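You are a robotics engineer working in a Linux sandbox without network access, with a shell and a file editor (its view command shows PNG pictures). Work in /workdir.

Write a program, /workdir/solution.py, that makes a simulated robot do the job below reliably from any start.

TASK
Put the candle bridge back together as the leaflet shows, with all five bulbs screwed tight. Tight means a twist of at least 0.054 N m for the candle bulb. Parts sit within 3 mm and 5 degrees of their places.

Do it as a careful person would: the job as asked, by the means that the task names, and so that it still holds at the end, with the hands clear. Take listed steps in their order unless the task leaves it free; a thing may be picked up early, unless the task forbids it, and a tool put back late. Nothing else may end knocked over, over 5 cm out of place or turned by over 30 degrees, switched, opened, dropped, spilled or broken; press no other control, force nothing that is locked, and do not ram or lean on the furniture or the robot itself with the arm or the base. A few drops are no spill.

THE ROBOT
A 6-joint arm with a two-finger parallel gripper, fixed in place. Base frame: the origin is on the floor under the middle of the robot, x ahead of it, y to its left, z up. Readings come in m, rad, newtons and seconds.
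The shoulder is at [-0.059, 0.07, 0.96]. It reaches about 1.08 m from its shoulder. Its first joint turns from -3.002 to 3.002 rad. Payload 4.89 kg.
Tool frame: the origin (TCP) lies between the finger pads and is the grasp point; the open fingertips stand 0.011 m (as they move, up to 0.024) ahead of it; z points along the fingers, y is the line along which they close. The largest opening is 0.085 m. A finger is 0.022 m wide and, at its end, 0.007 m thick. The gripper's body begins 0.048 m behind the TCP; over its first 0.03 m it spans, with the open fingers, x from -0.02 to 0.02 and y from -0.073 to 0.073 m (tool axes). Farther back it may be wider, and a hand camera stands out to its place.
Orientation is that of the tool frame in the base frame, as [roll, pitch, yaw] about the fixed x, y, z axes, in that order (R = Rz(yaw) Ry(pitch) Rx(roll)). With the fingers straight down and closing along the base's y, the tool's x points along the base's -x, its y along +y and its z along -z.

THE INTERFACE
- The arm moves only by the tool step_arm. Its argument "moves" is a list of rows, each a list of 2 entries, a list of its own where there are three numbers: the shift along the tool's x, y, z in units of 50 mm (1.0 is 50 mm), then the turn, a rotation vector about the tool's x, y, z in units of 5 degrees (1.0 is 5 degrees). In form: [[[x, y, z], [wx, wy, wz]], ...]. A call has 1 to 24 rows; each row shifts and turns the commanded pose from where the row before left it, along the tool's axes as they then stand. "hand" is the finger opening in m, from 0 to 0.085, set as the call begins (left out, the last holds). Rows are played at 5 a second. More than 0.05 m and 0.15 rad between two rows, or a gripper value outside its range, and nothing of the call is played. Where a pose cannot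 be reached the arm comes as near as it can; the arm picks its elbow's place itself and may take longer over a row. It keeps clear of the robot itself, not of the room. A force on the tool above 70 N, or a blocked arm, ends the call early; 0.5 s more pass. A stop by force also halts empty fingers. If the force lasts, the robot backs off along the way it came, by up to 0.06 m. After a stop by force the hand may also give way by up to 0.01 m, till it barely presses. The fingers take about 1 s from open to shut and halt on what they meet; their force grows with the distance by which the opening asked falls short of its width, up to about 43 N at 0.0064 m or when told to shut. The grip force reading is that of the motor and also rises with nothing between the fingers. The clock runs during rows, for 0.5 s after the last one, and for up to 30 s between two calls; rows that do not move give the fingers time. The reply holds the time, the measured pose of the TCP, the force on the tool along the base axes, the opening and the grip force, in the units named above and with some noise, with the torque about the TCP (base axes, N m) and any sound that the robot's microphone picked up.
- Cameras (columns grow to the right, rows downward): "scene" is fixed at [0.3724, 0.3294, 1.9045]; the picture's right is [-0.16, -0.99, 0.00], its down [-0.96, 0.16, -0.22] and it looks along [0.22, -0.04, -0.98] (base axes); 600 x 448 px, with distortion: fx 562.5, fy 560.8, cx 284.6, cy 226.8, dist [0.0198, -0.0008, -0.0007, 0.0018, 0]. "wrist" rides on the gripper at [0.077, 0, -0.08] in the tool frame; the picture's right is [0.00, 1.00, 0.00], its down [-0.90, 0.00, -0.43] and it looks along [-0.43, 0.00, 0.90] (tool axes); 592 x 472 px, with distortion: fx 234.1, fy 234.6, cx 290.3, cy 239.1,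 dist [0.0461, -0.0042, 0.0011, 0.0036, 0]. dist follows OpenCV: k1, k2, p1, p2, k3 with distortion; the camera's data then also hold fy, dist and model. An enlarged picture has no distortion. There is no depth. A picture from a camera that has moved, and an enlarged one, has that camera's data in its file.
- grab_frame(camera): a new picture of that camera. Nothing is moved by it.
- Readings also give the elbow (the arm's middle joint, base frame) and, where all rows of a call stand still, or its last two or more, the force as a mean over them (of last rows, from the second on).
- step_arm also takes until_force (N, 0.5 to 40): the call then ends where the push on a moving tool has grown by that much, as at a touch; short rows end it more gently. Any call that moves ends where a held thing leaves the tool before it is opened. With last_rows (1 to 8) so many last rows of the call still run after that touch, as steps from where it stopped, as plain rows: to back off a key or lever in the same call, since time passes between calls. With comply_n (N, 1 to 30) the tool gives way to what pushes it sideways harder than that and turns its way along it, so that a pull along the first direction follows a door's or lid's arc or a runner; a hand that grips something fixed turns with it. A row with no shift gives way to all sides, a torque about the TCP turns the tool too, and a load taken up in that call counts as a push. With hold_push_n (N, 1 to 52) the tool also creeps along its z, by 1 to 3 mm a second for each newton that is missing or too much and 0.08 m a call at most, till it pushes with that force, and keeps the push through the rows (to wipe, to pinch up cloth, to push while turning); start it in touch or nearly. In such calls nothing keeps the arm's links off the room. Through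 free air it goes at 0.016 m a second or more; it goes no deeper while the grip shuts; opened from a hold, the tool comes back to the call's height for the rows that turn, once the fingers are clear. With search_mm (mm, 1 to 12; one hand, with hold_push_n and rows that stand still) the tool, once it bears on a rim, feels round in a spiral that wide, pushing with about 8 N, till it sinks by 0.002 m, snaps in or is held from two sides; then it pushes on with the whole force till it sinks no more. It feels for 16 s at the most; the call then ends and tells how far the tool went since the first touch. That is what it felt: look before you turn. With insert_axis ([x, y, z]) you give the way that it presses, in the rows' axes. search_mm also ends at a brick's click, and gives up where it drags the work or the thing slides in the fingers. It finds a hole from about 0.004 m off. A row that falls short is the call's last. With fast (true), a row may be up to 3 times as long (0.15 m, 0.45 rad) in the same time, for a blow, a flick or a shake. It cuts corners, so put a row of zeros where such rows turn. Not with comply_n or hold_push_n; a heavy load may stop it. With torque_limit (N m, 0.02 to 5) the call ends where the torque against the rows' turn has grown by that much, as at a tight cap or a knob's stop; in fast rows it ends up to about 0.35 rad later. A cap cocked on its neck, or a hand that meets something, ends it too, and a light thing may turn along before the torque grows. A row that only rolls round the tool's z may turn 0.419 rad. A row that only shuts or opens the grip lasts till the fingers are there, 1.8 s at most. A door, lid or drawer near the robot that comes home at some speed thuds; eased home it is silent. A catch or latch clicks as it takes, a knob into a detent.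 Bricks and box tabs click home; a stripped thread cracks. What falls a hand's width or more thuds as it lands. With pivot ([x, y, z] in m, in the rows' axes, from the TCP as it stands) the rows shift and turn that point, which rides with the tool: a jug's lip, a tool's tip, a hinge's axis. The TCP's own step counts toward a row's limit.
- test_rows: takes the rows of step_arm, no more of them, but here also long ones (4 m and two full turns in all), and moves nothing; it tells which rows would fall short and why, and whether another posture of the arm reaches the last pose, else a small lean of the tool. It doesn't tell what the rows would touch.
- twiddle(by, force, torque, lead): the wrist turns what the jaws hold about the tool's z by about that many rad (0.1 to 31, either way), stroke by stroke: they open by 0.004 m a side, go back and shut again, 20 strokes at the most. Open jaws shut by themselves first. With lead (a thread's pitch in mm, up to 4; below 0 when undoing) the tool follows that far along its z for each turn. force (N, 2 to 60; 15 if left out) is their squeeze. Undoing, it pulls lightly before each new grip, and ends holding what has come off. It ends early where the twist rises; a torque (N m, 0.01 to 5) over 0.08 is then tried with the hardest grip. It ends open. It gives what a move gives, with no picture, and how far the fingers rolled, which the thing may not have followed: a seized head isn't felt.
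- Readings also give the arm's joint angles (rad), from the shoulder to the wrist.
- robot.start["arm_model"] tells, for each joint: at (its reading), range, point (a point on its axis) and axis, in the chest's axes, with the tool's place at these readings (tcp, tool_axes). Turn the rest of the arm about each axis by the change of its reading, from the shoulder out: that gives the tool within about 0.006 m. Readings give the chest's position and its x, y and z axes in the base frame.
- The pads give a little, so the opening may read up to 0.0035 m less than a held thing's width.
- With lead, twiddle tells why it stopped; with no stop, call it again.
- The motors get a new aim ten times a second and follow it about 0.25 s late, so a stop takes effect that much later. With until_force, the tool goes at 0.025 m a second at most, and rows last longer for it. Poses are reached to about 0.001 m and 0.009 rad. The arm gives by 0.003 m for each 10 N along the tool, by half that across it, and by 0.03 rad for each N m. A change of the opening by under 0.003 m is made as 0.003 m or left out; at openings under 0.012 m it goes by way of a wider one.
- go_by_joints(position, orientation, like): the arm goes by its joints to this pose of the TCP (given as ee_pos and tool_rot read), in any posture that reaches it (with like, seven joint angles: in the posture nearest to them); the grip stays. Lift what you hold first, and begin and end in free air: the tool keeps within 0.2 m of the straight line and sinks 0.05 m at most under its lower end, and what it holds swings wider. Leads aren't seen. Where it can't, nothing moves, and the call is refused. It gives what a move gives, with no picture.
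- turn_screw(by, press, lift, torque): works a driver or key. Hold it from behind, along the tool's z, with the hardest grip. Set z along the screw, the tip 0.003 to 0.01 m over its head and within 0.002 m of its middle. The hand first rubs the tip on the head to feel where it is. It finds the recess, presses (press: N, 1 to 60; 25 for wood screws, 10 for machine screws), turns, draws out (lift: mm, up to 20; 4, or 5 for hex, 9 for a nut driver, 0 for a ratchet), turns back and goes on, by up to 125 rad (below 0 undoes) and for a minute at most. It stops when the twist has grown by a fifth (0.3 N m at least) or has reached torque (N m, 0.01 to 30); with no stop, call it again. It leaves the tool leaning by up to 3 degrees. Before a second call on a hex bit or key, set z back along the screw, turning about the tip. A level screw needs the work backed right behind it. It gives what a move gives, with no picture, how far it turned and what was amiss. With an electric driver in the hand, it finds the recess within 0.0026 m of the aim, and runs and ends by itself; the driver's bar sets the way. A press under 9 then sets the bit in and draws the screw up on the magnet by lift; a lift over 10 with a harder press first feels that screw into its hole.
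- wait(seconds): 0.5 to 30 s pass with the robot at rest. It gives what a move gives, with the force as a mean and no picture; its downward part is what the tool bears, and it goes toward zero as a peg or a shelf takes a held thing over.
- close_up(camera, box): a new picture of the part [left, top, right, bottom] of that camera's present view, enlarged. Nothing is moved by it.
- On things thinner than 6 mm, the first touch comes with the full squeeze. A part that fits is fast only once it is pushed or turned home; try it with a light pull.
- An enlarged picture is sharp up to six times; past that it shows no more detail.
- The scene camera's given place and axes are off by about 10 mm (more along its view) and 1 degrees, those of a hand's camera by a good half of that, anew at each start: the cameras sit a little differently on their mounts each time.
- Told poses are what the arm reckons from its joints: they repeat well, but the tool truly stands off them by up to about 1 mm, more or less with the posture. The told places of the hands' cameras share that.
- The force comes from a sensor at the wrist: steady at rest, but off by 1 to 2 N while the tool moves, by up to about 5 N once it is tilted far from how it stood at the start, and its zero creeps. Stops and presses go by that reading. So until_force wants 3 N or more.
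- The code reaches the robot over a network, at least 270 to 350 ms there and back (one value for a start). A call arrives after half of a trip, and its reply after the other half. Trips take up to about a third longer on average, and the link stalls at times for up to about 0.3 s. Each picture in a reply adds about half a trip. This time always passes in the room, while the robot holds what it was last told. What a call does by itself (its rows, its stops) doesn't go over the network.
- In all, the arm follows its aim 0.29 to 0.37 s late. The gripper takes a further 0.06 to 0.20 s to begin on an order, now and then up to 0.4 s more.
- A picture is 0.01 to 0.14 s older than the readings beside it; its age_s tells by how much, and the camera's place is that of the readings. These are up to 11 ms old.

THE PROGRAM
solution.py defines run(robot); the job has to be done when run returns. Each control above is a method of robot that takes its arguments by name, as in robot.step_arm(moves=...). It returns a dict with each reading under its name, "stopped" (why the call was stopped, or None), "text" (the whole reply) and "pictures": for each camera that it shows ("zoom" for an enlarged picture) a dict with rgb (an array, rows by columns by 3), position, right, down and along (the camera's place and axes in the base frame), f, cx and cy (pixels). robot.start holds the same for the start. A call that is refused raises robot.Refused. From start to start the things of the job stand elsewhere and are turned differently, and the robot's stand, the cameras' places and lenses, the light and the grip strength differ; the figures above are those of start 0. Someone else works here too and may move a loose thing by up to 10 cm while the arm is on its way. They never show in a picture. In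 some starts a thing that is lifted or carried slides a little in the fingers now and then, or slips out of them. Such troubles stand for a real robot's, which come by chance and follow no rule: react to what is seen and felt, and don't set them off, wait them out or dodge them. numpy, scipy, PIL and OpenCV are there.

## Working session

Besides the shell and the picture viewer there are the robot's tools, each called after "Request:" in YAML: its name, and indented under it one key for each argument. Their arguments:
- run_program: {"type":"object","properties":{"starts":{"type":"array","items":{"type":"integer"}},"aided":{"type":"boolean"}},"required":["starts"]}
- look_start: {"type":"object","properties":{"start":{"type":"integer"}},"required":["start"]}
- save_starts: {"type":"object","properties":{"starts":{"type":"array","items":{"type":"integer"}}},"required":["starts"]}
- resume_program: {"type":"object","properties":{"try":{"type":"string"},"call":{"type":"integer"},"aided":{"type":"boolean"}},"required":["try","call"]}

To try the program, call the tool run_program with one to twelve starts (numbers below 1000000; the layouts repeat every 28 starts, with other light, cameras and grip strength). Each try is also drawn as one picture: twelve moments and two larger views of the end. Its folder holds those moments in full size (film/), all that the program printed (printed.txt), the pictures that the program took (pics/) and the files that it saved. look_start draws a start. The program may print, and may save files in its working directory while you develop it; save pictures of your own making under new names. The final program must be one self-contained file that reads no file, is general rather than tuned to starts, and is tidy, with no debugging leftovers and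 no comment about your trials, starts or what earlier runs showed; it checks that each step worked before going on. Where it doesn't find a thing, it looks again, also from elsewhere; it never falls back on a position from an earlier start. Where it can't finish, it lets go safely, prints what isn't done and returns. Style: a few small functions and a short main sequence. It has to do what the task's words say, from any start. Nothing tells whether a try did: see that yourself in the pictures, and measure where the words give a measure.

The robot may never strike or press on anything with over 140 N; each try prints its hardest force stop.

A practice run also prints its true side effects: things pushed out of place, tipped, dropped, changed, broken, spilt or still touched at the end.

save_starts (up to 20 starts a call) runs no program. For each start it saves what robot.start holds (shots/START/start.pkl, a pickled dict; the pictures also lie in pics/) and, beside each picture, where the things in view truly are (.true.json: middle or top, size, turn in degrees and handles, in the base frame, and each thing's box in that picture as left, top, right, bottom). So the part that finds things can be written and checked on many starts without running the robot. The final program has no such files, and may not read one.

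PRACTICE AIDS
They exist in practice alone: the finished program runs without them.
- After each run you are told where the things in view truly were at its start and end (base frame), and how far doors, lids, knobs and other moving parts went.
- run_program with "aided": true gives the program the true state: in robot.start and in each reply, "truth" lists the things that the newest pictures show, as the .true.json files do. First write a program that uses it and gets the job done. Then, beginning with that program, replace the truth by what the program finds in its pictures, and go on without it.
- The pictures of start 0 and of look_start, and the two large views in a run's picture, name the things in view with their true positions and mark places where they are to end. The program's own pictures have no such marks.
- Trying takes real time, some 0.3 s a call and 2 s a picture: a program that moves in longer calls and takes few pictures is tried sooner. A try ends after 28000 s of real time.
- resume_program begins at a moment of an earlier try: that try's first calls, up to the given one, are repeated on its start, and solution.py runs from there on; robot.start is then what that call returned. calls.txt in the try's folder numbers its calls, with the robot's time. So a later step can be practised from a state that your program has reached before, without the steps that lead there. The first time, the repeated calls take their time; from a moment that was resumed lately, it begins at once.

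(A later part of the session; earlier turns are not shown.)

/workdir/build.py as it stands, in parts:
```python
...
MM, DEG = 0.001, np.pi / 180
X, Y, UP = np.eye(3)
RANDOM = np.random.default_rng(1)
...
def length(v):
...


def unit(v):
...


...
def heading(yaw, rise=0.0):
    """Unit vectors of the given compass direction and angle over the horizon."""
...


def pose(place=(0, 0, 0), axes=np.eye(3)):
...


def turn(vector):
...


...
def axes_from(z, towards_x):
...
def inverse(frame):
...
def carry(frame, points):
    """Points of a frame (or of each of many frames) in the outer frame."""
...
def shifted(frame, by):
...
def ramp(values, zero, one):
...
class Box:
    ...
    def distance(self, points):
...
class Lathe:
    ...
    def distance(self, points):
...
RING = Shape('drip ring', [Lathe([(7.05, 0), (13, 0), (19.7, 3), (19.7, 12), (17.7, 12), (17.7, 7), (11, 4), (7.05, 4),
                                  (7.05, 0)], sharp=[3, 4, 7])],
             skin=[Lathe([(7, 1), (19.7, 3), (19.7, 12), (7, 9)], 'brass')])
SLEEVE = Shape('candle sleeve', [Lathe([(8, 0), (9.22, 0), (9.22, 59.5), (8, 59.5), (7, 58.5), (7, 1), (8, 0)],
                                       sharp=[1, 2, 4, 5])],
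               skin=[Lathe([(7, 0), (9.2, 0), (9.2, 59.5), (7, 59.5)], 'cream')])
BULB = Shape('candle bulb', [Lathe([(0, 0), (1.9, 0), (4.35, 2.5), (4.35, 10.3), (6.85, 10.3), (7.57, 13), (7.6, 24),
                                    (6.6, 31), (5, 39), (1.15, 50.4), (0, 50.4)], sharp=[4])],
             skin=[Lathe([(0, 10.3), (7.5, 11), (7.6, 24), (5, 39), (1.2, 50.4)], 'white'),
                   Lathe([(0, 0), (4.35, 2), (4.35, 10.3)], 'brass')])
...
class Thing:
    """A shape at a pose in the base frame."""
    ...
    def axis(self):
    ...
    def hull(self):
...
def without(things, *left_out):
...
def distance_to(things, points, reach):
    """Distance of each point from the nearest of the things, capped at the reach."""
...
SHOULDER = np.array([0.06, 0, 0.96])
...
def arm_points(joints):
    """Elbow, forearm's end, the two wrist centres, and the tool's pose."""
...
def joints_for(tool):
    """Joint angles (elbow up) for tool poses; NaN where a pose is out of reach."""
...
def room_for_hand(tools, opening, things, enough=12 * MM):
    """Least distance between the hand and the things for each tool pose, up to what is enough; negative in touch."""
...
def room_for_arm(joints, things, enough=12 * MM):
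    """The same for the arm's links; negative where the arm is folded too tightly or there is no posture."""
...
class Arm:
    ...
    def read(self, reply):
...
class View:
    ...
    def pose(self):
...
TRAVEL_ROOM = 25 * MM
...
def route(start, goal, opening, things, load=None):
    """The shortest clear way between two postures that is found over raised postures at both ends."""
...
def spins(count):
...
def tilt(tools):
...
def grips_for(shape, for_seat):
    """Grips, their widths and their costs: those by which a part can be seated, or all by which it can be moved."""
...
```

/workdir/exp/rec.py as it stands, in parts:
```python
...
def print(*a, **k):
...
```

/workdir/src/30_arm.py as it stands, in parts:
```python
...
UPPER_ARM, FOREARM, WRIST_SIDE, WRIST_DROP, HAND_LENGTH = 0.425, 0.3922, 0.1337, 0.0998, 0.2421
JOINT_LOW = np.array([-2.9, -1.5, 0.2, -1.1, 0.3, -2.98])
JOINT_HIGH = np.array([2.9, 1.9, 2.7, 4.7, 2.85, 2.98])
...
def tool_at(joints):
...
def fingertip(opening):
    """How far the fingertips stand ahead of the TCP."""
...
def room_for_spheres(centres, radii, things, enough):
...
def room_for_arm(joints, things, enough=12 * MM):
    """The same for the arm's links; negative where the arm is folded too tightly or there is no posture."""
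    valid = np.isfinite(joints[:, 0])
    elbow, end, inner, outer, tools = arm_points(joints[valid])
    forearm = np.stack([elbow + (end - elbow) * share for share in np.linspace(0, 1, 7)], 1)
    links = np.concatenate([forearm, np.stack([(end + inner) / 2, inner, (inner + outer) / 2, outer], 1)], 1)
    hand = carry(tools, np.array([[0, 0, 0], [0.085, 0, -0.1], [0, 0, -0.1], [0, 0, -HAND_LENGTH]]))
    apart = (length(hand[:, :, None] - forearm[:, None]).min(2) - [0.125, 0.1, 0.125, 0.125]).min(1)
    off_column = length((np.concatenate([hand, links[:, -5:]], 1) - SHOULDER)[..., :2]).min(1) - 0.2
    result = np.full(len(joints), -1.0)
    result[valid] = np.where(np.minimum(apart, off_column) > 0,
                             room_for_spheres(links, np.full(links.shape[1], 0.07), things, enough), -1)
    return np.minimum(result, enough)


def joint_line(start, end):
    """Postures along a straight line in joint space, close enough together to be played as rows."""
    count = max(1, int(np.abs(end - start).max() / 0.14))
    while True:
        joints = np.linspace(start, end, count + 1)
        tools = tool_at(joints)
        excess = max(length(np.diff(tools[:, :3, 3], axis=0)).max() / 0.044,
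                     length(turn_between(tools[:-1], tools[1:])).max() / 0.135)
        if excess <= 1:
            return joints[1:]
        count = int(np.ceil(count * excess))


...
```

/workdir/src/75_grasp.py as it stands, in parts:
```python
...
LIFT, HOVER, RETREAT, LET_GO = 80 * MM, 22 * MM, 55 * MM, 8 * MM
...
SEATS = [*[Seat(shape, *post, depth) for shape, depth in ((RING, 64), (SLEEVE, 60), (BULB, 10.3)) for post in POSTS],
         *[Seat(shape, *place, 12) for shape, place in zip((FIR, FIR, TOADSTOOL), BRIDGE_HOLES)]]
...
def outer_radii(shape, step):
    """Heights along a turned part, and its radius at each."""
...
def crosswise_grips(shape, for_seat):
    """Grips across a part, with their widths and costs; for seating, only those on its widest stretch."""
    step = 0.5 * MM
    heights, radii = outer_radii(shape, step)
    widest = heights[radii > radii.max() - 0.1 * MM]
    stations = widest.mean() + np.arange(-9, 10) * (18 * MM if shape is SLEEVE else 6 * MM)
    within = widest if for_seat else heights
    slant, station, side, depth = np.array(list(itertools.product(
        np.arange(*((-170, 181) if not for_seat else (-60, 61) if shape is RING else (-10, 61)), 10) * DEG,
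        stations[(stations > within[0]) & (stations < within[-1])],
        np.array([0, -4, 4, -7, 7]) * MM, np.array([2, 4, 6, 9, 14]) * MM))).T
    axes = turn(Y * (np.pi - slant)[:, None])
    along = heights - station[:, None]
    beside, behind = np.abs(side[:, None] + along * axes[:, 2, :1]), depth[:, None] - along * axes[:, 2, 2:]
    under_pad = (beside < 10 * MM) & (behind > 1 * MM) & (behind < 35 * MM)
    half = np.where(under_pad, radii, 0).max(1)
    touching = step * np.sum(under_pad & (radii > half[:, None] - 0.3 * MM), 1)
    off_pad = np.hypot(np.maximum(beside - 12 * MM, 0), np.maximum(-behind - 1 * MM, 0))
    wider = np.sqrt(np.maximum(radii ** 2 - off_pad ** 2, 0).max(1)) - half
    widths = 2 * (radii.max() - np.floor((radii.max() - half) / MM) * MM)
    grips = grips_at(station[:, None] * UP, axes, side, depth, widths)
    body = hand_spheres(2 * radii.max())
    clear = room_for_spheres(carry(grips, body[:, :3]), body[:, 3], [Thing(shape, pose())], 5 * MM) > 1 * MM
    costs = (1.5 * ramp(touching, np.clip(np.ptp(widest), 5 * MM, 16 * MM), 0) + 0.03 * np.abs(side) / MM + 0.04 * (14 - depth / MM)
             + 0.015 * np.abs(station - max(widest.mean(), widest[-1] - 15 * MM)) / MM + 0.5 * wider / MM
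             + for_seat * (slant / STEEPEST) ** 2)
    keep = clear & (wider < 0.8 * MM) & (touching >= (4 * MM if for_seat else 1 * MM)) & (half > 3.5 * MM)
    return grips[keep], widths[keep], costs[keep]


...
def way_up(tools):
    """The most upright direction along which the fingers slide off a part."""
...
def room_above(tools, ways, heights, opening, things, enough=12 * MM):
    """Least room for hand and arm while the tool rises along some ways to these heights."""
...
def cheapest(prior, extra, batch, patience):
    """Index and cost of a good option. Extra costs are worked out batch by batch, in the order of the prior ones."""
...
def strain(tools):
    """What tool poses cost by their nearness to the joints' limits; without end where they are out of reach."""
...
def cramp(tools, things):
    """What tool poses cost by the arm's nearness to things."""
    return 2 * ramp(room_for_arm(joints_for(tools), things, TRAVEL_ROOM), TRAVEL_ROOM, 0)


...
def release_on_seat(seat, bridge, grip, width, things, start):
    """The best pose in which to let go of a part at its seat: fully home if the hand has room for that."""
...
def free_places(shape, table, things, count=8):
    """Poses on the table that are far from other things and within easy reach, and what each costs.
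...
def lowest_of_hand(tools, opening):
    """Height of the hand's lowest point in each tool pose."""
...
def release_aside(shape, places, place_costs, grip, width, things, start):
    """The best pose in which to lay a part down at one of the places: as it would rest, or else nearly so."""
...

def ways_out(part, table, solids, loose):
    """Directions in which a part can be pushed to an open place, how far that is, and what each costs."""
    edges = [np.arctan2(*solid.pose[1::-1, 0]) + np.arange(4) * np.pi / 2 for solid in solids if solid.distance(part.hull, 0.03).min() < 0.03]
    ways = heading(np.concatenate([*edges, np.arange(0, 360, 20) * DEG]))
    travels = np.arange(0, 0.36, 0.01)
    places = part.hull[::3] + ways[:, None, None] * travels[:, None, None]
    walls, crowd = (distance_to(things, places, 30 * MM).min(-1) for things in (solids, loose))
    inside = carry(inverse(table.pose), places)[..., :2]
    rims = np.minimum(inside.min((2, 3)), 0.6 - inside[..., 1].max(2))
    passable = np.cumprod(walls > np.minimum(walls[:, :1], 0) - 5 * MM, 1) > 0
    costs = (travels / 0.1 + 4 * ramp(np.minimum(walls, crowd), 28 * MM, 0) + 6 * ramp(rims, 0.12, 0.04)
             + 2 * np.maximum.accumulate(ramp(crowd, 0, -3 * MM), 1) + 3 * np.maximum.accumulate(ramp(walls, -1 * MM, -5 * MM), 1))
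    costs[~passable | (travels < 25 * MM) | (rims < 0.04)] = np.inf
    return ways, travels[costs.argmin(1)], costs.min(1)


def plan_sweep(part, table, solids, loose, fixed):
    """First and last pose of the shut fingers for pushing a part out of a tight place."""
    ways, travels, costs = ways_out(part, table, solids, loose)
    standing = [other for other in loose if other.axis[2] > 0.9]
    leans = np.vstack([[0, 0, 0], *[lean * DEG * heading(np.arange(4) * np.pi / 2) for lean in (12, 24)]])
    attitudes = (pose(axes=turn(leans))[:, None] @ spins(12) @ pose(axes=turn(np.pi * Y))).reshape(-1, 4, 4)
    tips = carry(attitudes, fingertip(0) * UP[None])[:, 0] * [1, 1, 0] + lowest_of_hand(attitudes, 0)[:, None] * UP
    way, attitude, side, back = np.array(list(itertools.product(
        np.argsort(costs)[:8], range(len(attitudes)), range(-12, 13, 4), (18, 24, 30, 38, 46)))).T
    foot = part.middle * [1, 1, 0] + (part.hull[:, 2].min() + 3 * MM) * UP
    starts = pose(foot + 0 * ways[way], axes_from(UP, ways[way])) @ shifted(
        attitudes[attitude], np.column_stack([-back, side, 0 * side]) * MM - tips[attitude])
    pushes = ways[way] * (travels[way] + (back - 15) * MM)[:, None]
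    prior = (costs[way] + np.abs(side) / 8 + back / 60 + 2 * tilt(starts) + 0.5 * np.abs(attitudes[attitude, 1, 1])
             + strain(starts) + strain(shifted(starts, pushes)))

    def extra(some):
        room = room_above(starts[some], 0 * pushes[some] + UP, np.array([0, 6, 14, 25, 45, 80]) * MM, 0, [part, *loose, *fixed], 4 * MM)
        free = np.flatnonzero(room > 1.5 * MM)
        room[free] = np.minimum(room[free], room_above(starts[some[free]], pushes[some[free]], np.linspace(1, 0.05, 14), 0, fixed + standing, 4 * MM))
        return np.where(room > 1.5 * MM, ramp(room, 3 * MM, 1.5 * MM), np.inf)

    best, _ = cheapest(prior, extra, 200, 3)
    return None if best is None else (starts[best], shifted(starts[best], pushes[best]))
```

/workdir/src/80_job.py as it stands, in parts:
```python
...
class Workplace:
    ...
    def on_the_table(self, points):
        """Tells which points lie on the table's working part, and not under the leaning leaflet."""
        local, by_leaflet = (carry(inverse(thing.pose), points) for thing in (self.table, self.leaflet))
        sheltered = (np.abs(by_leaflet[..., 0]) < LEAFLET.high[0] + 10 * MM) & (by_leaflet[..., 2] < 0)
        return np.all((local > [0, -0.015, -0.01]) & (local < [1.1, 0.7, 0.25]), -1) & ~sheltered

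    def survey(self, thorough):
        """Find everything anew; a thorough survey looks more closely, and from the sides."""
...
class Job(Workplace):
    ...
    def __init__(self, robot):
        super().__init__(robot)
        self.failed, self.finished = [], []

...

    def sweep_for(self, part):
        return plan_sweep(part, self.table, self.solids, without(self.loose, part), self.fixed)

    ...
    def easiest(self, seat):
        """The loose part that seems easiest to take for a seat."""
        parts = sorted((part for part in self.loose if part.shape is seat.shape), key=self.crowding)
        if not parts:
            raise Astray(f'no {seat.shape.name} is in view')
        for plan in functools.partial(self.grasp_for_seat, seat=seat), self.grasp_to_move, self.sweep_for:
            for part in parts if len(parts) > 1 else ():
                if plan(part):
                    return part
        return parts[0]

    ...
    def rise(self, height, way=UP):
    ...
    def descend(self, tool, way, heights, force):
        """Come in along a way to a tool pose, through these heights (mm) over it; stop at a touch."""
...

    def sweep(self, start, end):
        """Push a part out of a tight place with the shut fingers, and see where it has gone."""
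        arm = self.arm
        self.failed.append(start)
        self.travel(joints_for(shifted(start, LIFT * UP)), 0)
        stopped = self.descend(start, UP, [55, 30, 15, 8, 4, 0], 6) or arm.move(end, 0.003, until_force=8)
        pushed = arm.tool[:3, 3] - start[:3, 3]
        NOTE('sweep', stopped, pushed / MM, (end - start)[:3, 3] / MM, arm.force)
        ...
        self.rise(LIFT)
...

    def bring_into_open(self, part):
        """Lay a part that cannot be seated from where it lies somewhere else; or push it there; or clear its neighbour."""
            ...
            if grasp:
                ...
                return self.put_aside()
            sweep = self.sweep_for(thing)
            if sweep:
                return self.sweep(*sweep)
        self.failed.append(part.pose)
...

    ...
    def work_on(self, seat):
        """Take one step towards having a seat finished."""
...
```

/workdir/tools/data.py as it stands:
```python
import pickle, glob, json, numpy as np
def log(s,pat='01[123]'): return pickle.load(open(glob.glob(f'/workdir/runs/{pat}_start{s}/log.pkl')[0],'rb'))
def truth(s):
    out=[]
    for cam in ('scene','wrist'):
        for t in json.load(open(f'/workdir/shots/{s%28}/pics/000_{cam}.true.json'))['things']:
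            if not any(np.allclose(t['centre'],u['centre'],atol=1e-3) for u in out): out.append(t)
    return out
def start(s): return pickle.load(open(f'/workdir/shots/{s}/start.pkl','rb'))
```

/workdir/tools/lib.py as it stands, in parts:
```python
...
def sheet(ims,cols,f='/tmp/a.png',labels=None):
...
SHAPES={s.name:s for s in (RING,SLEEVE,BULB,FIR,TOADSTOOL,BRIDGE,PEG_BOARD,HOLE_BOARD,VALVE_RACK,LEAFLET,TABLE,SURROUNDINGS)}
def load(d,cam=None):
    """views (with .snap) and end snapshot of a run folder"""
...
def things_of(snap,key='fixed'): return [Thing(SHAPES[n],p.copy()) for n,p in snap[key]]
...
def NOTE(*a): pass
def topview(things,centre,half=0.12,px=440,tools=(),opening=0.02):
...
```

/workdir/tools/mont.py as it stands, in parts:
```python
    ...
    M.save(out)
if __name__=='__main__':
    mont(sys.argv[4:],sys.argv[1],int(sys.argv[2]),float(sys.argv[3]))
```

```bash
cd /workdir; sed -i 's/local < \[1.1, 0.7, 0.25\]/local < [1.1, 0.66, 0.25]/' src/80_job.py; cat > /tmp/t26.py <<'P'
exec(open('/workdir/tools/lib.py').read())
end=pickle.load(open('runs/030_start17/log.pkl','rb'))[-1][1]
F=things_of(end); P=things_of(end,'loose'); p=[q for q in P if q.shape is RING][0]; print(p.middle,[(q.shape.name,q.middle) for q in P if length(q.middle-p.middle)<0.35])
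others=F+without(P,p)
grips,widths,costs=grips_for(RING,False)
frames=p.pose@spins(72); tools=(frames[:,None]@grips[None]).reshape(-1,4,4); w=np.tile(widths,len(frames))
J=joints_for(tools); ok=np.isfinite(J[:,0]); print(len(tools),'reachable',ok.sum(),'tilts',np.unique(np.round(tilt(tools[ok])/DEG)))
tools,J,w=tools[ok],J[ok],w[ok]
h=np.array([room_for_hand(t[None],x+0.005,others)[0] for t,x in zip(tools,w)]); a=room_for_arm(J,others)
print('hand ok',(h>0.001).sum(),'arm ok',(a>0.001).sum(),'both',((h>0.001)&(a>0.001)).sum())
for i in np.flatnonzero(h>0.001)[np.argsort(-a[h>0.001])][:8]:
    el,en,inn,out,_=arm_points(J[i]); print('tilt %d'%(tilt(tools[i])/DEG),J[i],'hand %.1f arm %.1f'%(h[i]*1e3,a[i]*1e3),en,inn,[ (t.shape.name,round(1e3*t.distance(np.array([en,inn,(en+inn)/2]),0.2).min())) for t in others if t.distance(np.array([en,inn]),0.2).min()<0.09])
cv2.imwrite('/tmp/a.png',topview(F+P,(0.72,0.45),0.3,600,tools[h>0.001][:1],0.045)[...,::-1])
P
python3 /tmp/t26.py; grep -E "plan|grip|pre|PRINT" runs/030_start17/notes.txt | head -24 | cut -c1-150
```

```text
[0.922 0.622 0.745] [('candle sleeve', array([0.88 , 0.376, 0.769])), ('candle sleeve', array([0.673, 0.637, 0.769])), ('candle sleeve', array([0.711, 0.503, 0.781])), ('candle bulb', array([0.879, 0.302, 0.747])), ('drip ring', array([0.922, 0.622, 0.745]))]
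125640 reachable 1742 tilts [40. 50. 60. 70.]
hand ok 24 arm ok 0 both 0
tilt 49 [0.439 1.515 0.412 2.773 1.323 2.926] hand 3.7 arm -42.1 [0.777 0.337 0.847] [0.72  0.458 0.847] [('candle bridge', 28), ('drip ring', 55), ('drip ring', 31), ('candle sleeve', 51)]
tilt 49 [0.438 1.509 0.431 2.785 1.323 2.925] hand 1.4 arm -42.3 [0.775 0.335 0.844] [0.718 0.456 0.844] [('candle bridge', 30), ('drip ring', 54), ('drip ring', 28), ('candle sleeve', 50)]
tilt 49 [0.44  1.527 0.391 2.763 1.324 2.926] hand 2.4 arm -43.4 [0.778 0.338 0.845] [0.721 0.459 0.845] [('candle bridge', 27), ('drip ring', 53), ('drip ring', 30), ('candle sleeve', 50)]
tilt 49 [0.44  1.538 0.369 2.753 1.324 2.927] hand 1.1 arm -44.7 [0.779 0.339 0.844] [0.722 0.46  0.844] [('candle bridge', 25), ('drip ring', 51), ('drip ring', 29), ('candle sleeve', 48)]
tilt 49 [0.422 1.55  0.341 2.715 1.246 2.853] hand 1.1 arm -49.7 [0.787 0.327 0.846] [0.732 0.449 0.846] [('candle bridge', 20), ('drip ring', 52), ('drip ring', 24), ('candle sleeve', 61)]
tilt 49 [0.421 1.537 0.364 2.726 1.245 2.852] hand 2.4 arm -50.8 [0.786 0.325 0.847] [0.731 0.447 0.847] [('candle bridge', 19), ('drip ring', 54), ('drip ring', 25), ('candle sleeve', 62)]
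tilt 49 [0.421 1.525 0.386 2.736 1.245 2.852] hand 3.7 arm -52.0 [0.785 0.324 0.848] [0.73  0.446 0.848] [('candle bridge', 18), ('drip ring', 55), ('drip ring', 26), ('candle sleeve', 63)]
tilt 49 [0.42  1.519 0.406 2.749 1.244 2.851] hand 1.4 arm -53.4 [0.784 0.323 0.846] [0.729 0.445 0.846] [('candle bridge', 17), ('drip ring', 53), ('drip ring', 23), ('candle sleeve', 63)]
v16 c37 plan cost 1.3 tilt 0/0 w 39.4+5.0
v17 c39 pre <ring [599 277 746] t0> 0.91 (0.20 -0.52 0.00)
v17 c41 grip None 0.76 39.30 39.40 (-0.40 -0.30 0.80)
v22 c54 plan cost 1.7 tilt 15/20 w 39.4+5.0
v23 c57 pre <ring [645 433 755] t35> 0.99 (-0.02 0.23 0.00)
v23 c59 grip None 0.96 39.30 39.40 (0.20 -0.80 0.60)
v30 c76 plan cost 1.9 tilt 20/20 w 39.4+5.0
v31 c78 pre <ring [850 574 758] t0> 0.87 (0.18 0.08 0.00)
v31 c80 grip None 1.13 39.30 39.40 (0.80 0.00 2.80)
v36 c93 plan cost 2.5 tilt 21/50 w 39.4+5.0
v37 c96 pre <ring [866 512 753] t29> 0.93 (0.49 -0.33 0.00)
v37 c98 grip None 0.62 0.00 39.40 (-0.10 -0.40 0.20)
v37 c100 PRINT drip ring at +70 mm: the fingers did not get hold of the drip ring
v39 c104 plan cost 2.3 tilt 20/20 w 39.4+5.0
v40 c107 pre <ring [914 459 746] t0> 0.90 (0.05 0.44 0.00)
v40 c109 grip None 0.69 39.30 39.40 (-0.90 0.10 0.70)
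v45 c122 PRINT drip ring at +0 mm: the drip ring cannot be got at
v55 c142 PRINT drip ring at +0 mm: the drip ring cannot be got at
v71 c174 PRINT drip ring at +0 mm: the drip ring cannot be got at
v87 c206 PRINT drip ring at +0 mm: the drip ring cannot be got at
v103 c238 PRINT drip ring at +0 mm: the drip ring cannot be got at
v119 c270 PRINT drip ring at +0 mm: the drip ring cannot be got at
v119 c270 PRINT giving up on the drip ring at +0 mm
v119 c270 PRINT not done: drip ring at +0 mm, candle sleeve at -140 mm, candle sleeve at +140 mm, candle sleeve at -70 mm, candle sleeve at +70 mm, ca
```

View /tmp/a.png

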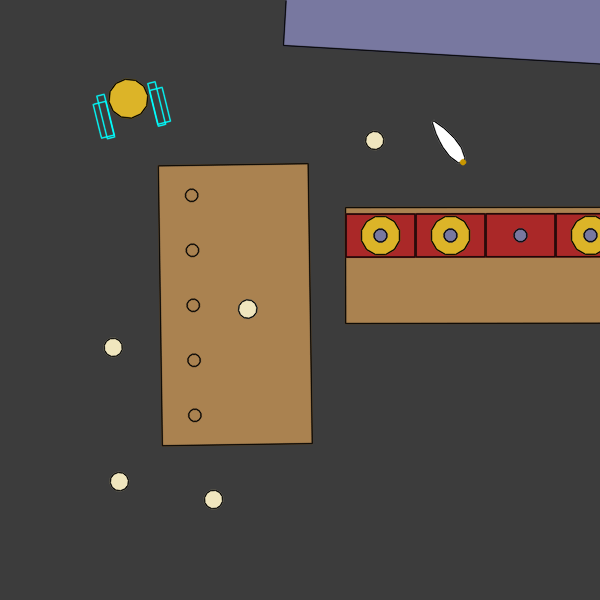

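```bash
cd /workdir; cat > /tmp/t27.py <<'P'
exec(open('/workdir/tools/lib.py').read())
end=pickle.load(open('runs/030_start17/log.pkl','rb'))[-1][1]
F=things_of(end); P=things_of(end,'loose'); p=[q for q in P if q.shape is RING][0]
others=F+without(P,p)
def links(J):
    el,en,inn,out,T=arm_points(J); left=unit(inn-en); drop=unit(out-inn); z=T[:,:3,2]
    return np.stack([el+(en-el)*s for s in np.linspace(0,1,14)]+[en+left*s for s in (-.02,.03,.07,.1,.134)]+[inn+drop*s for s in(-.02,.035,.07,.1)]+[out-0.02*z],1)
rad=unit((p.middle-SHOULDER)*[1,1,0])
for name,O in (('all',others),('no seated',F[:7]+without(P,p)),('no loose',F),('bare',F[:7])):
  print(name)
  for d,z in ((-18,12),(-14,12),(-10,12),(-5,11),(0,10),(4,10)):
    tip=p.pose[:3,3]+rad*d*MM+z*MM*UP
    g=np.array(list(itertools.product(np.arange(20,62,1),np.arange(-60,61,3))))*DEG
    zz=heading(np.arctan2(rad[1],rad[0])+g[:,1],g[:,0]-np.pi/2)
    T=pose(tip-0.024*zz,axes_from(zz,UP)); J=joints_for(T@pose(axes=turn(UP*1.0))); ok=np.isfinite(J[:,0])
    if not ok.any(): print(d,'none'); continue
    r=distance_to(O,links(J[ok]),0.12).min(1); i=r.argmax(); print('  ',d,'axis dist %.0f'%(r[i]*1e3),g[ok][i]/DEG,J[ok][i])
print(truth(17)[0].keys()); 
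for d in '028_start45','030_start17':
    e=pickle.load(open(f'runs/{d}/log.pkl','rb'))[-1][1]; print([q.middle for q in things_of(e,'loose') if q.shape is RING])
print(start(17)['arm_model'])
P
python3 /tmp/t27.py
```

```text
all
   -18 axis dist 76 [ 34. -18.] [ 0.528  1.519  0.218  2.32   1.691 -1.961]
   -14 axis dist 72 [33. -6.] [ 0.494  1.513  0.222  2.311  1.556 -2.164]
   -10 axis dist 69 [34. -3.] [ 0.485  1.523  0.211  2.326  1.522 -2.214]
   -5 axis dist 60 [36. -3.] [ 0.485  1.534  0.213  2.373  1.519 -2.212]
   0 axis dist 50 [38. -3.] [ 0.486  1.549  0.205  2.415  1.517 -2.21 ]
   4 axis dist 42 [40.  3.] [ 0.465  1.548  0.228  2.463  1.435 -2.305]
no seated
   -18 axis dist 76 [ 34. -18.] [ 0.528  1.519  0.218  2.32   1.691 -1.961]
   -14 axis dist 72 [33. -6.] [ 0.494  1.513  0.222  2.311  1.556 -2.164]
   -10 axis dist 69 [34. -3.] [ 0.485  1.523  0.211  2.326  1.522 -2.214]
   -5 axis dist 60 [36. -3.] [ 0.485  1.534  0.213  2.373  1.519 -2.212]
   0 axis dist 50 [38. -3.] [ 0.486  1.549  0.205  2.415  1.517 -2.21 ]
   4 axis dist 42 [40.  3.] [ 0.465  1.548  0.228  2.463  1.435 -2.305]
no loose
   -18 axis dist 79 [ 47. -33.] [ 0.594  1.559  0.269  2.57   1.959 -1.75 ]
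   -14 axis dist 78 [ 48. -33.] [ 0.596  1.597  0.2    2.556  1.967 -1.755]
   -10 axis dist 70 [ 47. -30.] [ 0.584  1.59   0.207  2.556  1.917 -1.799]
   -5 axis dist 62 [ 52. -27.] [ 0.581  1.595  0.264  2.72   1.903 -1.869]
   0 axis dist 54 [ 52. -24.] [ 0.569  1.602  0.254  2.73   1.854 -1.912]
   4 axis dist 45 [ 53. -21.] [ 0.559  1.603  0.267  2.772  1.809 -1.958]
bare
   -18 axis dist 79 [ 47. -33.] [ 0.594  1.559  0.269  2.57   1.959 -1.75 ]
   -14 axis dist 78 [ 48. -33.] [ 0.596  1.597  0.2    2.556  1.967 -1.755]
   -10 axis dist 70 [ 47. -30.] [ 0.584  1.59   0.207  2.556  1.917 -1.799]
   -5 axis dist 62 [ 52. -27.] [ 0.581  1.595  0.264  2.72   1.903 -1.869]
   0 axis dist 54 [ 52. -24.] [ 0.569  1.602  0.254  2.73   1.854 -1.912]
   4 axis dist 45 [ 53. -21.] [ 0.559  1.603  0.267  2.772  1.809 -1.958]
dict_keys(['name', 'centre', 'size', 'yaw', 'tilt', 'foot_top_z', 'box'])
[array([0.599, 0.277, 0.746]), array([0.644, 0.433, 0.755]), array([0.85 , 0.574, 0.758]), array([0.922, 0.622, 0.745]), array([0.866, 0.512, 0.753])]
[array([0.922, 0.622, 0.745])]
{'at': [-0.07086, 0.05568, 0.0, 1.81549, 1.87012, 1.57132, -0.06981], 'range': [[-2.96706, 2.96706], [-1.65806, 1.95477], [0.0, 0.0], [0.03491, 2.86234], [-1.15192, 4.76475], [-2.96706, 2.96706], [-3.05433, 3.05433]], 'point': [[0.06, 0.0, 0.0], [0.0698, 0.1377, 0.0], [0.0698, 0.1377, 0.0], [0.0841, 0.0053, 0.4243], [0.4576, -0.0212, 0.3083], [0.4666, 0.1055, 0.3083], [0.5662, 0.0984, 0.2082]], 'axis': [[0.0, 0.0, 1.0], [0.0707, 0.9975, 0.0], [0.0, 0.0, 0.0], [0.0707, 0.9975, 0.0], [-0.0707, -0.9975, 0.0], [-0.9975, 0.0707, 0.0011], [-0.0012, -0.0004, -1.0]], 'slides': [False, False, False, False, False, False, False], 'tcp': [0.5661, 0.0983, 0.0662], 'tool_axes': [[-1.0, 0.0009, 0.0012], [0.0009, 1.0, -0.0004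], [-0.0012, -0.0004, -1.0]]}
```

View /workdir/runs/030_start17/film.png

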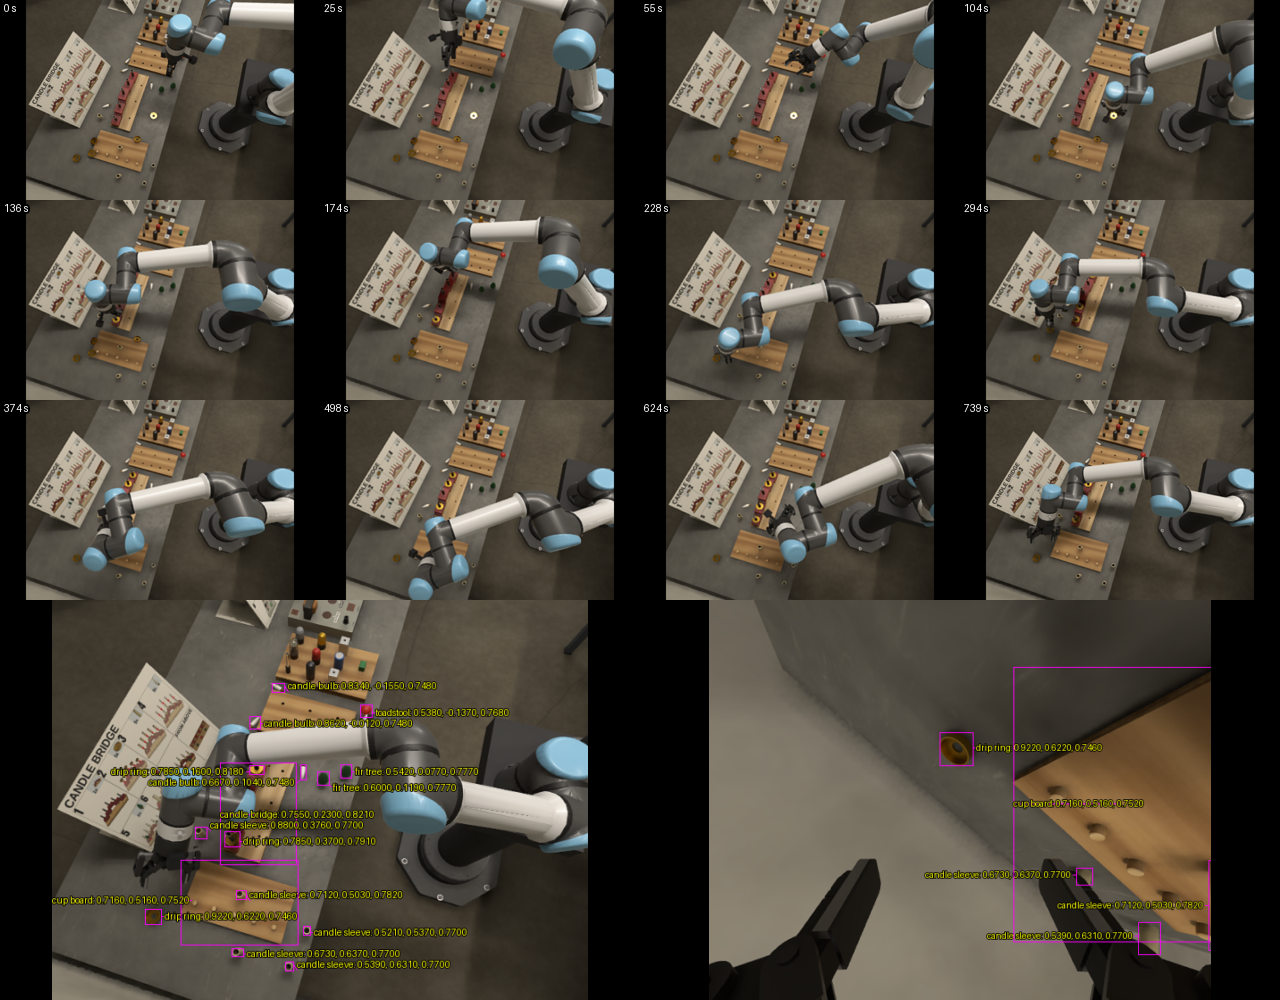

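```bash
cd /workdir; python3 - <<'P'
p='src/30_arm.py'; s=open(p).read()
s=s.replace("JOINT_LOW = np.array([-2.9, -1.5, 0.2,","JOINT_LOW = np.array([-2.9, -1.5, 0.12,")
old=s[s.index("    forearm = np.stack([elbow + (end"):s.index("def joint_line")]
new='''    forearm = np.linspace(elbow, end, 11, axis=1)
    corners = [end, inner, outer, tools[:, :3, 3]]
    wrist = [np.linspace(a - 0.02 * unit(b - a), b, count, False, axis=1) for a, b, count in zip(corners, corners[1:], (4, 3))]
    wrist = np.concatenate([*wrist, carry(tools, -UP * (HAND_LENGTH + np.array([[0.02], [0]])))], 1)
    hand = carry(tools, np.array([[0, 0, 0], [0.085, 0, -0.1], [0, 0, -0.1], [0, 0, -HAND_LENGTH]]))
    apart = (length(hand[:, :, None] - forearm[:, None]).min(2) - [0.125, 0.1, 0.125, 0.125]).min(1)
    off_column = length((np.concatenate([hand, wrist], 1) - SHOULDER)[..., :2]).min(1) - 0.2
    room = room_for_spheres(np.concatenate([forearm, wrist], 1), np.array([0.075] * 3 + [0.048] * 17), things, enough)
    result = np.full(len(joints), -1.0)
    result[valid] = np.where(np.minimum(apart, off_column) > 0, room, -1)
    return np.minimum(result, enough)


'''
new=new.replace('''    corners = [end, inner, outer, tools[:, :3, 3]]
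    wrist = [np.linspace(a - 0.02 * unit(b - a), b, count, False, axis=1) for a, b, count in zip(corners, corners[1:], (4, 3))]
    wrist = np.concatenate([*wrist, carry(tools, -UP * (HAND_LENGTH + np.array([[0.02], [0]])))], 1)
''','''    housings = (end, inner), (inner, outer), (outer, outer + 0.08 * tools[:, :3, 2])
    wrist = np.concatenate([np.linspace(a - 0.02 * unit(b - a), b, 5, axis=1) for a, b in housings], 1)
''').replace("[0.075] * 3 + [0.048] * 17","[0.075] * 3 + [0.048] * 23")
s=s.replace(old,new); open(p,'w').write(s)

p='src/75_grasp.py'; s=open(p).read()
s=s.replace("np.arange(-9, 10) * (18 * MM if shape is SLEEVE else 6 * MM)","np.arange(-9, 10) * {RING: 2.5, SLEEVE: 18}.get(shape, 6) * MM")
s=s.replace("return 2 * ramp(room_for_arm(joints_for(tools), things, TRAVEL_ROOM), TRAVEL_ROOM, 0)","return 3 * ramp(room_for_arm(joints_for(tools), things, 40 * MM), 40 * MM, 0)")
old=s[s.index("def ways_out"):s.index("def plan_sweep")]
new='''def cost_of_shifts(part, shifts, table, solids, loose, give):
    """What it costs to shift a part over the table in a straight line, for it to end in the open.

    On the way it may brush against the solids by some give, and shove other parts.
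    """
    places = part.hull[::3] + shifts[:, None, None] * np.linspace(0, 1, 20)[:, None, None]
    walls, crowd = (distance_to(things, places, 28 * MM).min(-1) for things in (solids, loose))
    brushing, shoving = (np.minimum(gaps[:, 0], 0) - gaps.min(1) for gaps in (walls, crowd))
    inside = carry(inverse(table.pose), places[:, -1])
    rims = np.minimum(inside[..., :2].min((1, 2)), 0.6 - inside[..., 1].max(1))
    costs = (length(shifts) / 0.15 + 4 * ramp(np.minimum(walls, crowd)[:, -1], 28 * MM, 0) + 6 * ramp(rims, 0.08, 0.02)
             + 2 * ramp(shoving, 0, 3 * MM) + 3 * ramp(brushing, 0, 5 * MM))
    return np.where(brushing < give, costs, np.inf)


def best_stroke(starts, strokes, costs, at_start, on_way):
    """The best of some strokes of the shut fingers that are clear of the things that count at the start and on the way."""
    def extra(some):
        room = np.full(len(some), np.inf)
        rises = np.array([0, 6, 14, 25, 45, 80]) * MM
        for tools, ways, steps, things in ((starts, UP + 0 * strokes, rises, at_start), (ends, UP + 0 * strokes, rises, on_way),
                                           (starts, strokes, np.linspace(0.95, 0.05, 14), on_way)):
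            free = np.flatnonzero(room > 1.5 * MM)
            room[free] = np.minimum(room[free], room_above(tools[some[free]], ways[some[free]], steps, 0, things, 4 * MM))
        return np.where(room > 1.5 * MM, 0.5 * ramp(room, 3 * MM, 1.5 * MM), np.inf)

    ends = shifted(starts, strokes)
    return cheapest(costs + strain(starts) + strain(ends), extra, 200, 3)[0]


def plan_drag(part, table, solids, loose, fixed):
    """For shut fingers that press on a lying round part, sliding it lengthwise and rolling it sideways into the open:
    their first pose, their stroke, and the part's shift.
    """
    if part.shape not in (BULB, SLEEVE) or abs(part.axis[2]) > 0.3:
        return None
    level = axes_from(-UP, part.axis)
    moves = np.array(list(itertools.product(np.outer([-1, 1], [0, 15, 30, 50, 75, 100, 140, 180]).ravel()[1:], range(-12, 13, 3), [0]))) * MM
    costs = cost_of_shifts(part, moves @ level.T, table, solids, loose, 1 * MM)
    useful = np.flatnonzero(costs < costs[length(moves).argmin()] - 0.2)
    move, lean, spin, ahead, beside = np.array(list(itertools.product(
        useful[np.argsort(costs[useful])][:25], range(-18, 19, 9), range(0, 360, 15), (-5, 0, 5), range(-9, 10, 2))), int).reshape(-1, 5).T
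    faces, twists = level @ turn(X * lean[:, None] * DEG), turn(UP * spin[:, None] * DEG)
    first = np.column_stack([ahead, beside, 0 * ahead]) * MM
    margin = np.min([[11 * MM, 7.5 * MM] - np.abs(np.einsum('nij,ni->nj', twists, touch)[:, :2])
                     for touch in (first, first - moves[move] * Y)], (0, 2))
    heights, radii = outer_radii(part.shape, 0.5 * MM)
    belly = carry(part.pose, heights[radii > radii.max() - 0.1 * MM].mean() * UP)
    starts = pose(belly - np.einsum('nij,nj->ni', faces, first + (radii.max() + fingertip(0)) * UP), faces @ twists)
    strokes = moves[move] @ level.T + moves[move, 1:2] * faces[:, :, 1]
    prior = np.where(margin > 1.2 * MM, costs[move] + np.abs(lean) / 30 + 0.5 * ramp(margin, 4 * MM, 1 * MM), np.inf)
    best = best_stroke(starts, strokes, prior, fixed + loose, fixed + loose) if len(move) else None
    return None if best is None else (starts[best], strokes[best], level @ moves[move[best]])


def plan_sweep(part, table, solids, loose, fixed):
    """The first pose and the stroke of shut fingers that push a part out of a tight place."""
    edges = [np.arctan2(*solid.pose[1::-1, 0]) + np.arange(4) * np.pi / 2 for solid in solids if solid.distance(part.hull, 0.03).min() < 0.03]
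    ways, travels = heading(np.concatenate([*edges, np.arange(0, 360, 20) * DEG])), np.arange(0.03, 0.3, 0.02)
    costs = cost_of_shifts(part, (ways[:, None] * travels[:, None]).reshape(-1, 3), table, solids, loose, 5 * MM).reshape(len(ways), -1)
    travels, costs = travels[costs.argmin(1)], costs.min(1) + RANDOM.random(len(ways))
    leans = np.vstack([[0, 0, 0], *[lean * DEG * heading(np.arange(4) * np.pi / 2) for lean in (12, 24)]])
    attitudes = (pose(axes=turn(leans))[:, None] @ spins(12) @ pose(axes=turn(np.pi * Y))).reshape(-1, 4, 4)
    tips = carry(attitudes, fingertip(0) * UP[None])[:, 0] * [1, 1, 0] + lowest_of_hand(attitudes, 0)[:, None] * UP
    way, attitude, side, back = np.array(list(itertools.product(
        range(len(ways)), range(len(attitudes)), range(-12, 13, 4), (18, 24, 30, 38, 46)))).T
    foot = part.middle * [1, 1, 0] + (part.hull[:, 2].min() + 3 * MM) * UP
    starts = pose(foot + 0 * ways[way], axes_from(UP, ways[way])) @ shifted(
        attitudes[attitude], np.column_stack([-back, side, 0 * side]) * MM - tips[attitude])
    strokes = ways[way] * (travels[way] + (back - 15) * MM)[:, None]
    prior = costs[way] + np.abs(side) / 8 + back / 60 + 2 * tilt(starts) + 0.5 * np.abs(attitudes[attitude, 1, 1])
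    best = best_stroke(starts, strokes, prior, [part, *loose, *fixed], fixed + [other for other in loose if other.axis[2] > 0.9])
    return None if best is None else (starts[best], strokes[best])
'''
s=s[:s.index("def ways_out")]+new; open(p,'w').write(s)

p='src/80_job.py'; s=open(p).read()
s=s.replace("self.failed, self.finished = [], []","self.failed, self.dragged, self.finished = [], [], []")
s=s.replace('''    def sweep_for(self, part):''','''    def drag_for(self, part):
        tried = sum(length(middle - part.middle) < 3 * MM for middle in self.dragged)
        return tried < 2 and plan_drag(part, self.table, self.solids, without(self.loose, part), self.fixed)

    def sweep_for(self, part):''')
s=s.replace("self.grasp_to_move, self.sweep_for:","self.grasp_to_move, self.drag_for, self.sweep_for:")
old=s[s.index("    def sweep(self"):s.index("    def bring_into_open")]
new='''    def drag(self, part, start, stroke, shift):
        """Press lightly on a lying part with the shut fingers, and slide and roll it into the open."""
        arm = self.arm
        self.dragged.append(part.middle)
        self.travel(joints_for(shifted(start, LIFT * UP)), 0)
        touched = self.descend(start, UP, [55, 30, 12, 5, 2.5, *np.arange(1, -4, -0.7)], 4)
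        height = (arm.tool - start)[2, 3]
        NOTE('touch', part, touched, height / MM, arm.force, shift / MM, tilt(start) / DEG)
        if touched and height < 2.5 * MM:
            pressed = shifted(start, (height - 1.3 * MM) * UP)
            arm.move(pressed)
            NOTE('pressed', arm.force)
            stopped = arm.move(shifted(pressed, stroke), 0.003, until_force=15)
            NOTE('drag', stopped, (arm.tool - start)[:3, 3] / MM, stroke / MM, arm.force)
            part.pose = shifted(part.pose, shift * length((arm.tool - start)[:2, 3]) / length(stroke))
        self.descend(arm.tool, UP, [1, 2, 4], 15)
        self.rise(LIFT)

    def sweep(self, start, stroke):
        """Push a part out of a tight place with the shut fingers, and see where it has gone."""
        arm = self.arm
        self.failed.append(start)
        self.travel(joints_for(shifted(start, LIFT * UP)), 0)
        stopped = self.descend(start, UP, [55, 30, 15, 8, 4, 0], 6) or arm.move(shifted(start, stroke), 0.003, until_force=8)
        NOTE('sweep', stopped, (arm.tool - start)[:3, 3] / MM, stroke / MM, arm.force)
        arm.move(shifted(arm.tool, -min(3 * MM, length((arm.tool - start)[:2, 3])) * unit(stroke)))
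        self.rise(LIFT)
        self.survey(thorough=False)

'''
s=s.replace(old,new)
s=s.replace('''            sweep = self.sweep_for(thing)
            if sweep:
                return''','''            if drag := self.drag_for(thing):
                return self.drag(thing, *drag)
            if sweep := self.sweep_for(thing):
                return''')
open(p,'w').write(s)
P
cat > /tmp/t30.py <<'P'
"""offline walk through a layout with ideal motions"""
exec(open('/workdir/tools/lib.py').read())
import types
L={**pickle.load(open('/tmp/lay2aNone.pkl','rb')),**pickle.load(open('/tmp/lay2bNone.pkl','rb'))}
class Dry(Job):
    def __init__(self,k):
        fx,lo=L[k,None]; T=[Thing(SHAPES[n],p.copy()) for n,p in fx]
        self.bridge,self.boards,self.leaflet,self.table,self.furniture=T[0],T[1:4],T[4],T[5],T[5:7]
        self.loose=[Thing(SHAPES[n],p.copy()) for n,p in lo]; self.loose=[p for p in self.loose if self.on_the_table(p.middle)]
        self.filled,self.failed,self.dragged,self.finished,self.held=[],[],[],[],None; self.log=[]; self.ims=[]
        J=joints_for(pose(self.bridge.middle+0.25*UP,axes_from(-UP,-unit(self.bridge.middle*[1,1,0]))))
        self.arm=types.SimpleNamespace(tool=tool_at(J),joints=J,opening=0.085)
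    def travel(self,goal,opening=None):
        arm=self.arm; load=self.held and carry(inverse(self.grip),self.held.hull)
        route(arm.joints,goal,max(arm.opening,opening or 0),self.things,load); arm.joints,arm.tool=goal,tool_at(goal)
        if opening is not None: arm.opening=opening
    def inspect(self,part): return part
    def pick(self,part,g):
        tool=g.frame@g.grip; self.travel(joints_for(shifted(tool,LIFT*way_up(tool))),g.opening); self.loose.remove(part); self.held,self.grip=part.shape,g.grip; self.arm.opening=g.width; self.g=g
        self.room=room_for_arm(joints_for(tool[None]),self.things,0.05)[0]
    def put_aside(self):
        places=free_places(self.held,self.table,self.things); frame,_=release_aside(self.held,*places,self.grip,self.arm.opening,self.things,self.arm.tool)
        self.travel(joints_for(shifted(frame@self.grip,LIFT*UP))); self.log.append('A%s%.1f'%(self.held.name.split()[-1][0],self.g.cost))
        if self.held in(BULB,SLEEVE) and frame[2,2]<0.95:
            frame=pose(frame[:3,3]*[1,1,0]+(self.table.pose[2,3]+self.held.high[0])*UP,axes_from(unit(frame[:3,2]*[1,1,0]),UP))
        self.loose.append(Thing(self.held,frame)); self.held=None
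    def insert(self,seat):
        frame,_=release_on_seat(seat,self.bridge,self.grip,self.arm.opening,self.things,self.arm.tool)
        self.travel(joints_for(pose(seat.frame(self.bridge,-HOVER)[:3,3],frame[:3,:3])@self.grip))
        if self.g.cost>5 or self.room<0.03: self.log.append('%s%.1f/%d'%(self.held.name.split()[-1][0],self.g.cost,self.room*1e3))
        self.held=None; self.filled.append(seat); self.finished.append(seat)
    def drag(self,part,start,stroke,shift):
        self.travel(joints_for(shifted(start,LIFT*UP)),0); self.dragged.append(part.middle)
        self.ims.append(topview(self.things+[Thing(part.shape,shifted(part.pose,shift))],part.middle+shift/2,0.12,300,[start,shifted(start,stroke)],0))
        self.log.append('DRAG(%d,%d,t%d)'%(shift@part.axis*1e3,shift@np.cross(UP,part.axis)*1e3,tilt(start)/DEG+.5)); part.pose=shifted(part.pose,shift)
    def sweep(self,start,stroke):
        part=min(self.loose,key=lambda p:length(p.middle-start[:3,3])); self.ims.append(topview(self.things,part.middle+stroke/2,0.12,300,[start,shifted(start,stroke)],0))
        self.log.append('SWEEP(%s %d)'%(part.shape.name,length(stroke)*1e3)); part.pose=shifted(part.pose,stroke)
if __name__=='__main__':
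  ims=[];lab=[]
  for k in eval(sys.argv[1]):
    j=Dry(k); t=time.time()
    for seat in SEATS:
        for i in range(8):
            if seat in j.finished: break
            try: j.work_on(seat)
            except Trouble as e:
                j.log.append('!! %s: %s'%(seat,e)); j.held=None
                for p in j.loose:
                    if p.shape is seat.shape: j.ims.append(topview(j.things,p.middle,0.12,300))
                break
        else: j.log.append('!! LOOP %s'%str(seat))
    print(k,'%.0fs'%(time.time()-t),' '.join(j.log),flush=True); ims+=j.ims; lab+=[k]*len(j.ims)
  if ims: sheet(ims,4,sys.argv[2],labels=lab)
P
export OMP_NUM_THREADS=1; python3 /tmp/t30.py "[11,17]" /tmp/a.png & python3 /tmp/t30.py "[16,20]" /tmp/b.png; wait
```

```text
11 24s b3.8/22 Ab1.9 DRAG(14,-5,t0) Ab2.5 DRAG(-74,2,t0)
16 30s DRAG(-99,2,t0) DRAG(99,11,t0) SWEEP(candle bulb 153)
17 21s !! drip ring at +0 mm: the drip ring cannot be got at Ab1.2 Ab1.1 Ab1.3 Ab5.1 Ab3.9
20 44s r2.4/29 r5.0/3 b4.5/19 Ab3.4 DRAG(14,-5,t0) DRAG(-99,0,t9) SWEEP(candle bulb 53) SWEEP(candle bulb 105) b3.8/25 SWEEP(fir tree 121)
```

```bash
cd /workdir; python3 -c "
import cv2,numpy as np
cv2.imwrite('/tmp/a.png',np.vstack([cv2.imread('/tmp/a.png'),cv2.imread('/tmp/b.png')]))"; python3 /tmp/t26.py >/tmp/o.txt; cat /tmp/o.txt | cut -c1-200; cp /tmp/a.png /tmp/c.png; python3 /tmp/t30.py "[11,16,20]" /tmp/a.png
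```

```text
[0.922 0.622 0.745] [('candle sleeve', array([0.88 , 0.376, 0.769])), ('candle sleeve', array([0.673, 0.637, 0.769])), ('candle sleeve', array([0.711, 0.503, 0.781])), ('candle bulb', array([0.879, 0.
259200 reachable 4239 tilts [40. 50. 60. 70.]
hand ok 133 arm ok 0 both 0
tilt 39 [ 0.467  1.588  0.137  2.412  1.436 -0.164] hand 6.5 arm -3.9 [0.786 0.366 0.892] [0.725 0.485 0.892] [('candle bridge', 44), ('drip ring', 84), ('candle sleeve', 86)]
tilt 39 [0.467 1.588 0.137 2.412 1.436 2.977] hand 6.5 arm -3.9 [0.786 0.366 0.892] [0.725 0.485 0.892] [('candle bridge', 44), ('drip ring', 84), ('candle sleeve', 86)]
tilt 39 [ 0.483  1.597  0.121  2.413  1.502 -0.085] hand 6.5 arm -4.1 [0.78  0.377 0.891] [0.718 0.496 0.891] [('candle bridge', 44), ('drip ring', 89), ('candle sleeve', 81)]
tilt 39 [ 0.466  1.561  0.2    2.447  1.436 -0.165] hand 4.6 arm -5.9 [0.784 0.364 0.89 ] [0.724 0.484 0.89 ] [('candle bridge', 42), ('drip ring', 81), ('candle sleeve', 84)]
tilt 39 [0.466 1.561 0.2   2.447 1.436 2.977] hand 4.6 arm -5.9 [0.784 0.364 0.89 ] [0.724 0.484 0.89 ] [('candle bridge', 42), ('drip ring', 81), ('candle sleeve', 84)]
tilt 39 [ 0.482  1.567  0.189  2.451  1.502 -0.085] hand 4.6 arm -6.0 [0.778 0.376 0.89 ] [0.716 0.494 0.89 ] [('candle bridge', 42), ('drip ring', 87), ('candle sleeve', 79)]
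tilt 39 [ 0.467  1.595  0.129  2.411  1.436 -0.164] hand 4.0 arm -6.4 [0.786 0.366 0.89 ] [0.725 0.485 0.89 ] [('candle bridge', 42), ('drip ring', 81), ('candle sleeve', 83)]
tilt 39 [0.467 1.595 0.129 2.411 1.436 2.977] hand 4.0 arm -6.4 [0.786 0.366 0.89 ] [0.725 0.485 0.89 ] [('candle bridge', 42), ('drip ring', 81), ('candle sleeve', 83)]
11 25s b3.8/22 Ab1.9 DRAG(14,-5,t0) Ab2.5 DRAG(-74,2,t0)
16 31s DRAG(-99,2,t0) DRAG(99,11,t0) SWEEP(candle bulb 153)
20 43s r2.4/29 r5.0/3 b4.5/19 Ab4.0 DRAG(14,-5,t0) DRAG(-99,0,t9) SWEEP(candle bulb 53) SWEEP(candle bulb 105) b3.8/25 SWEEP(fir tree 141)
```

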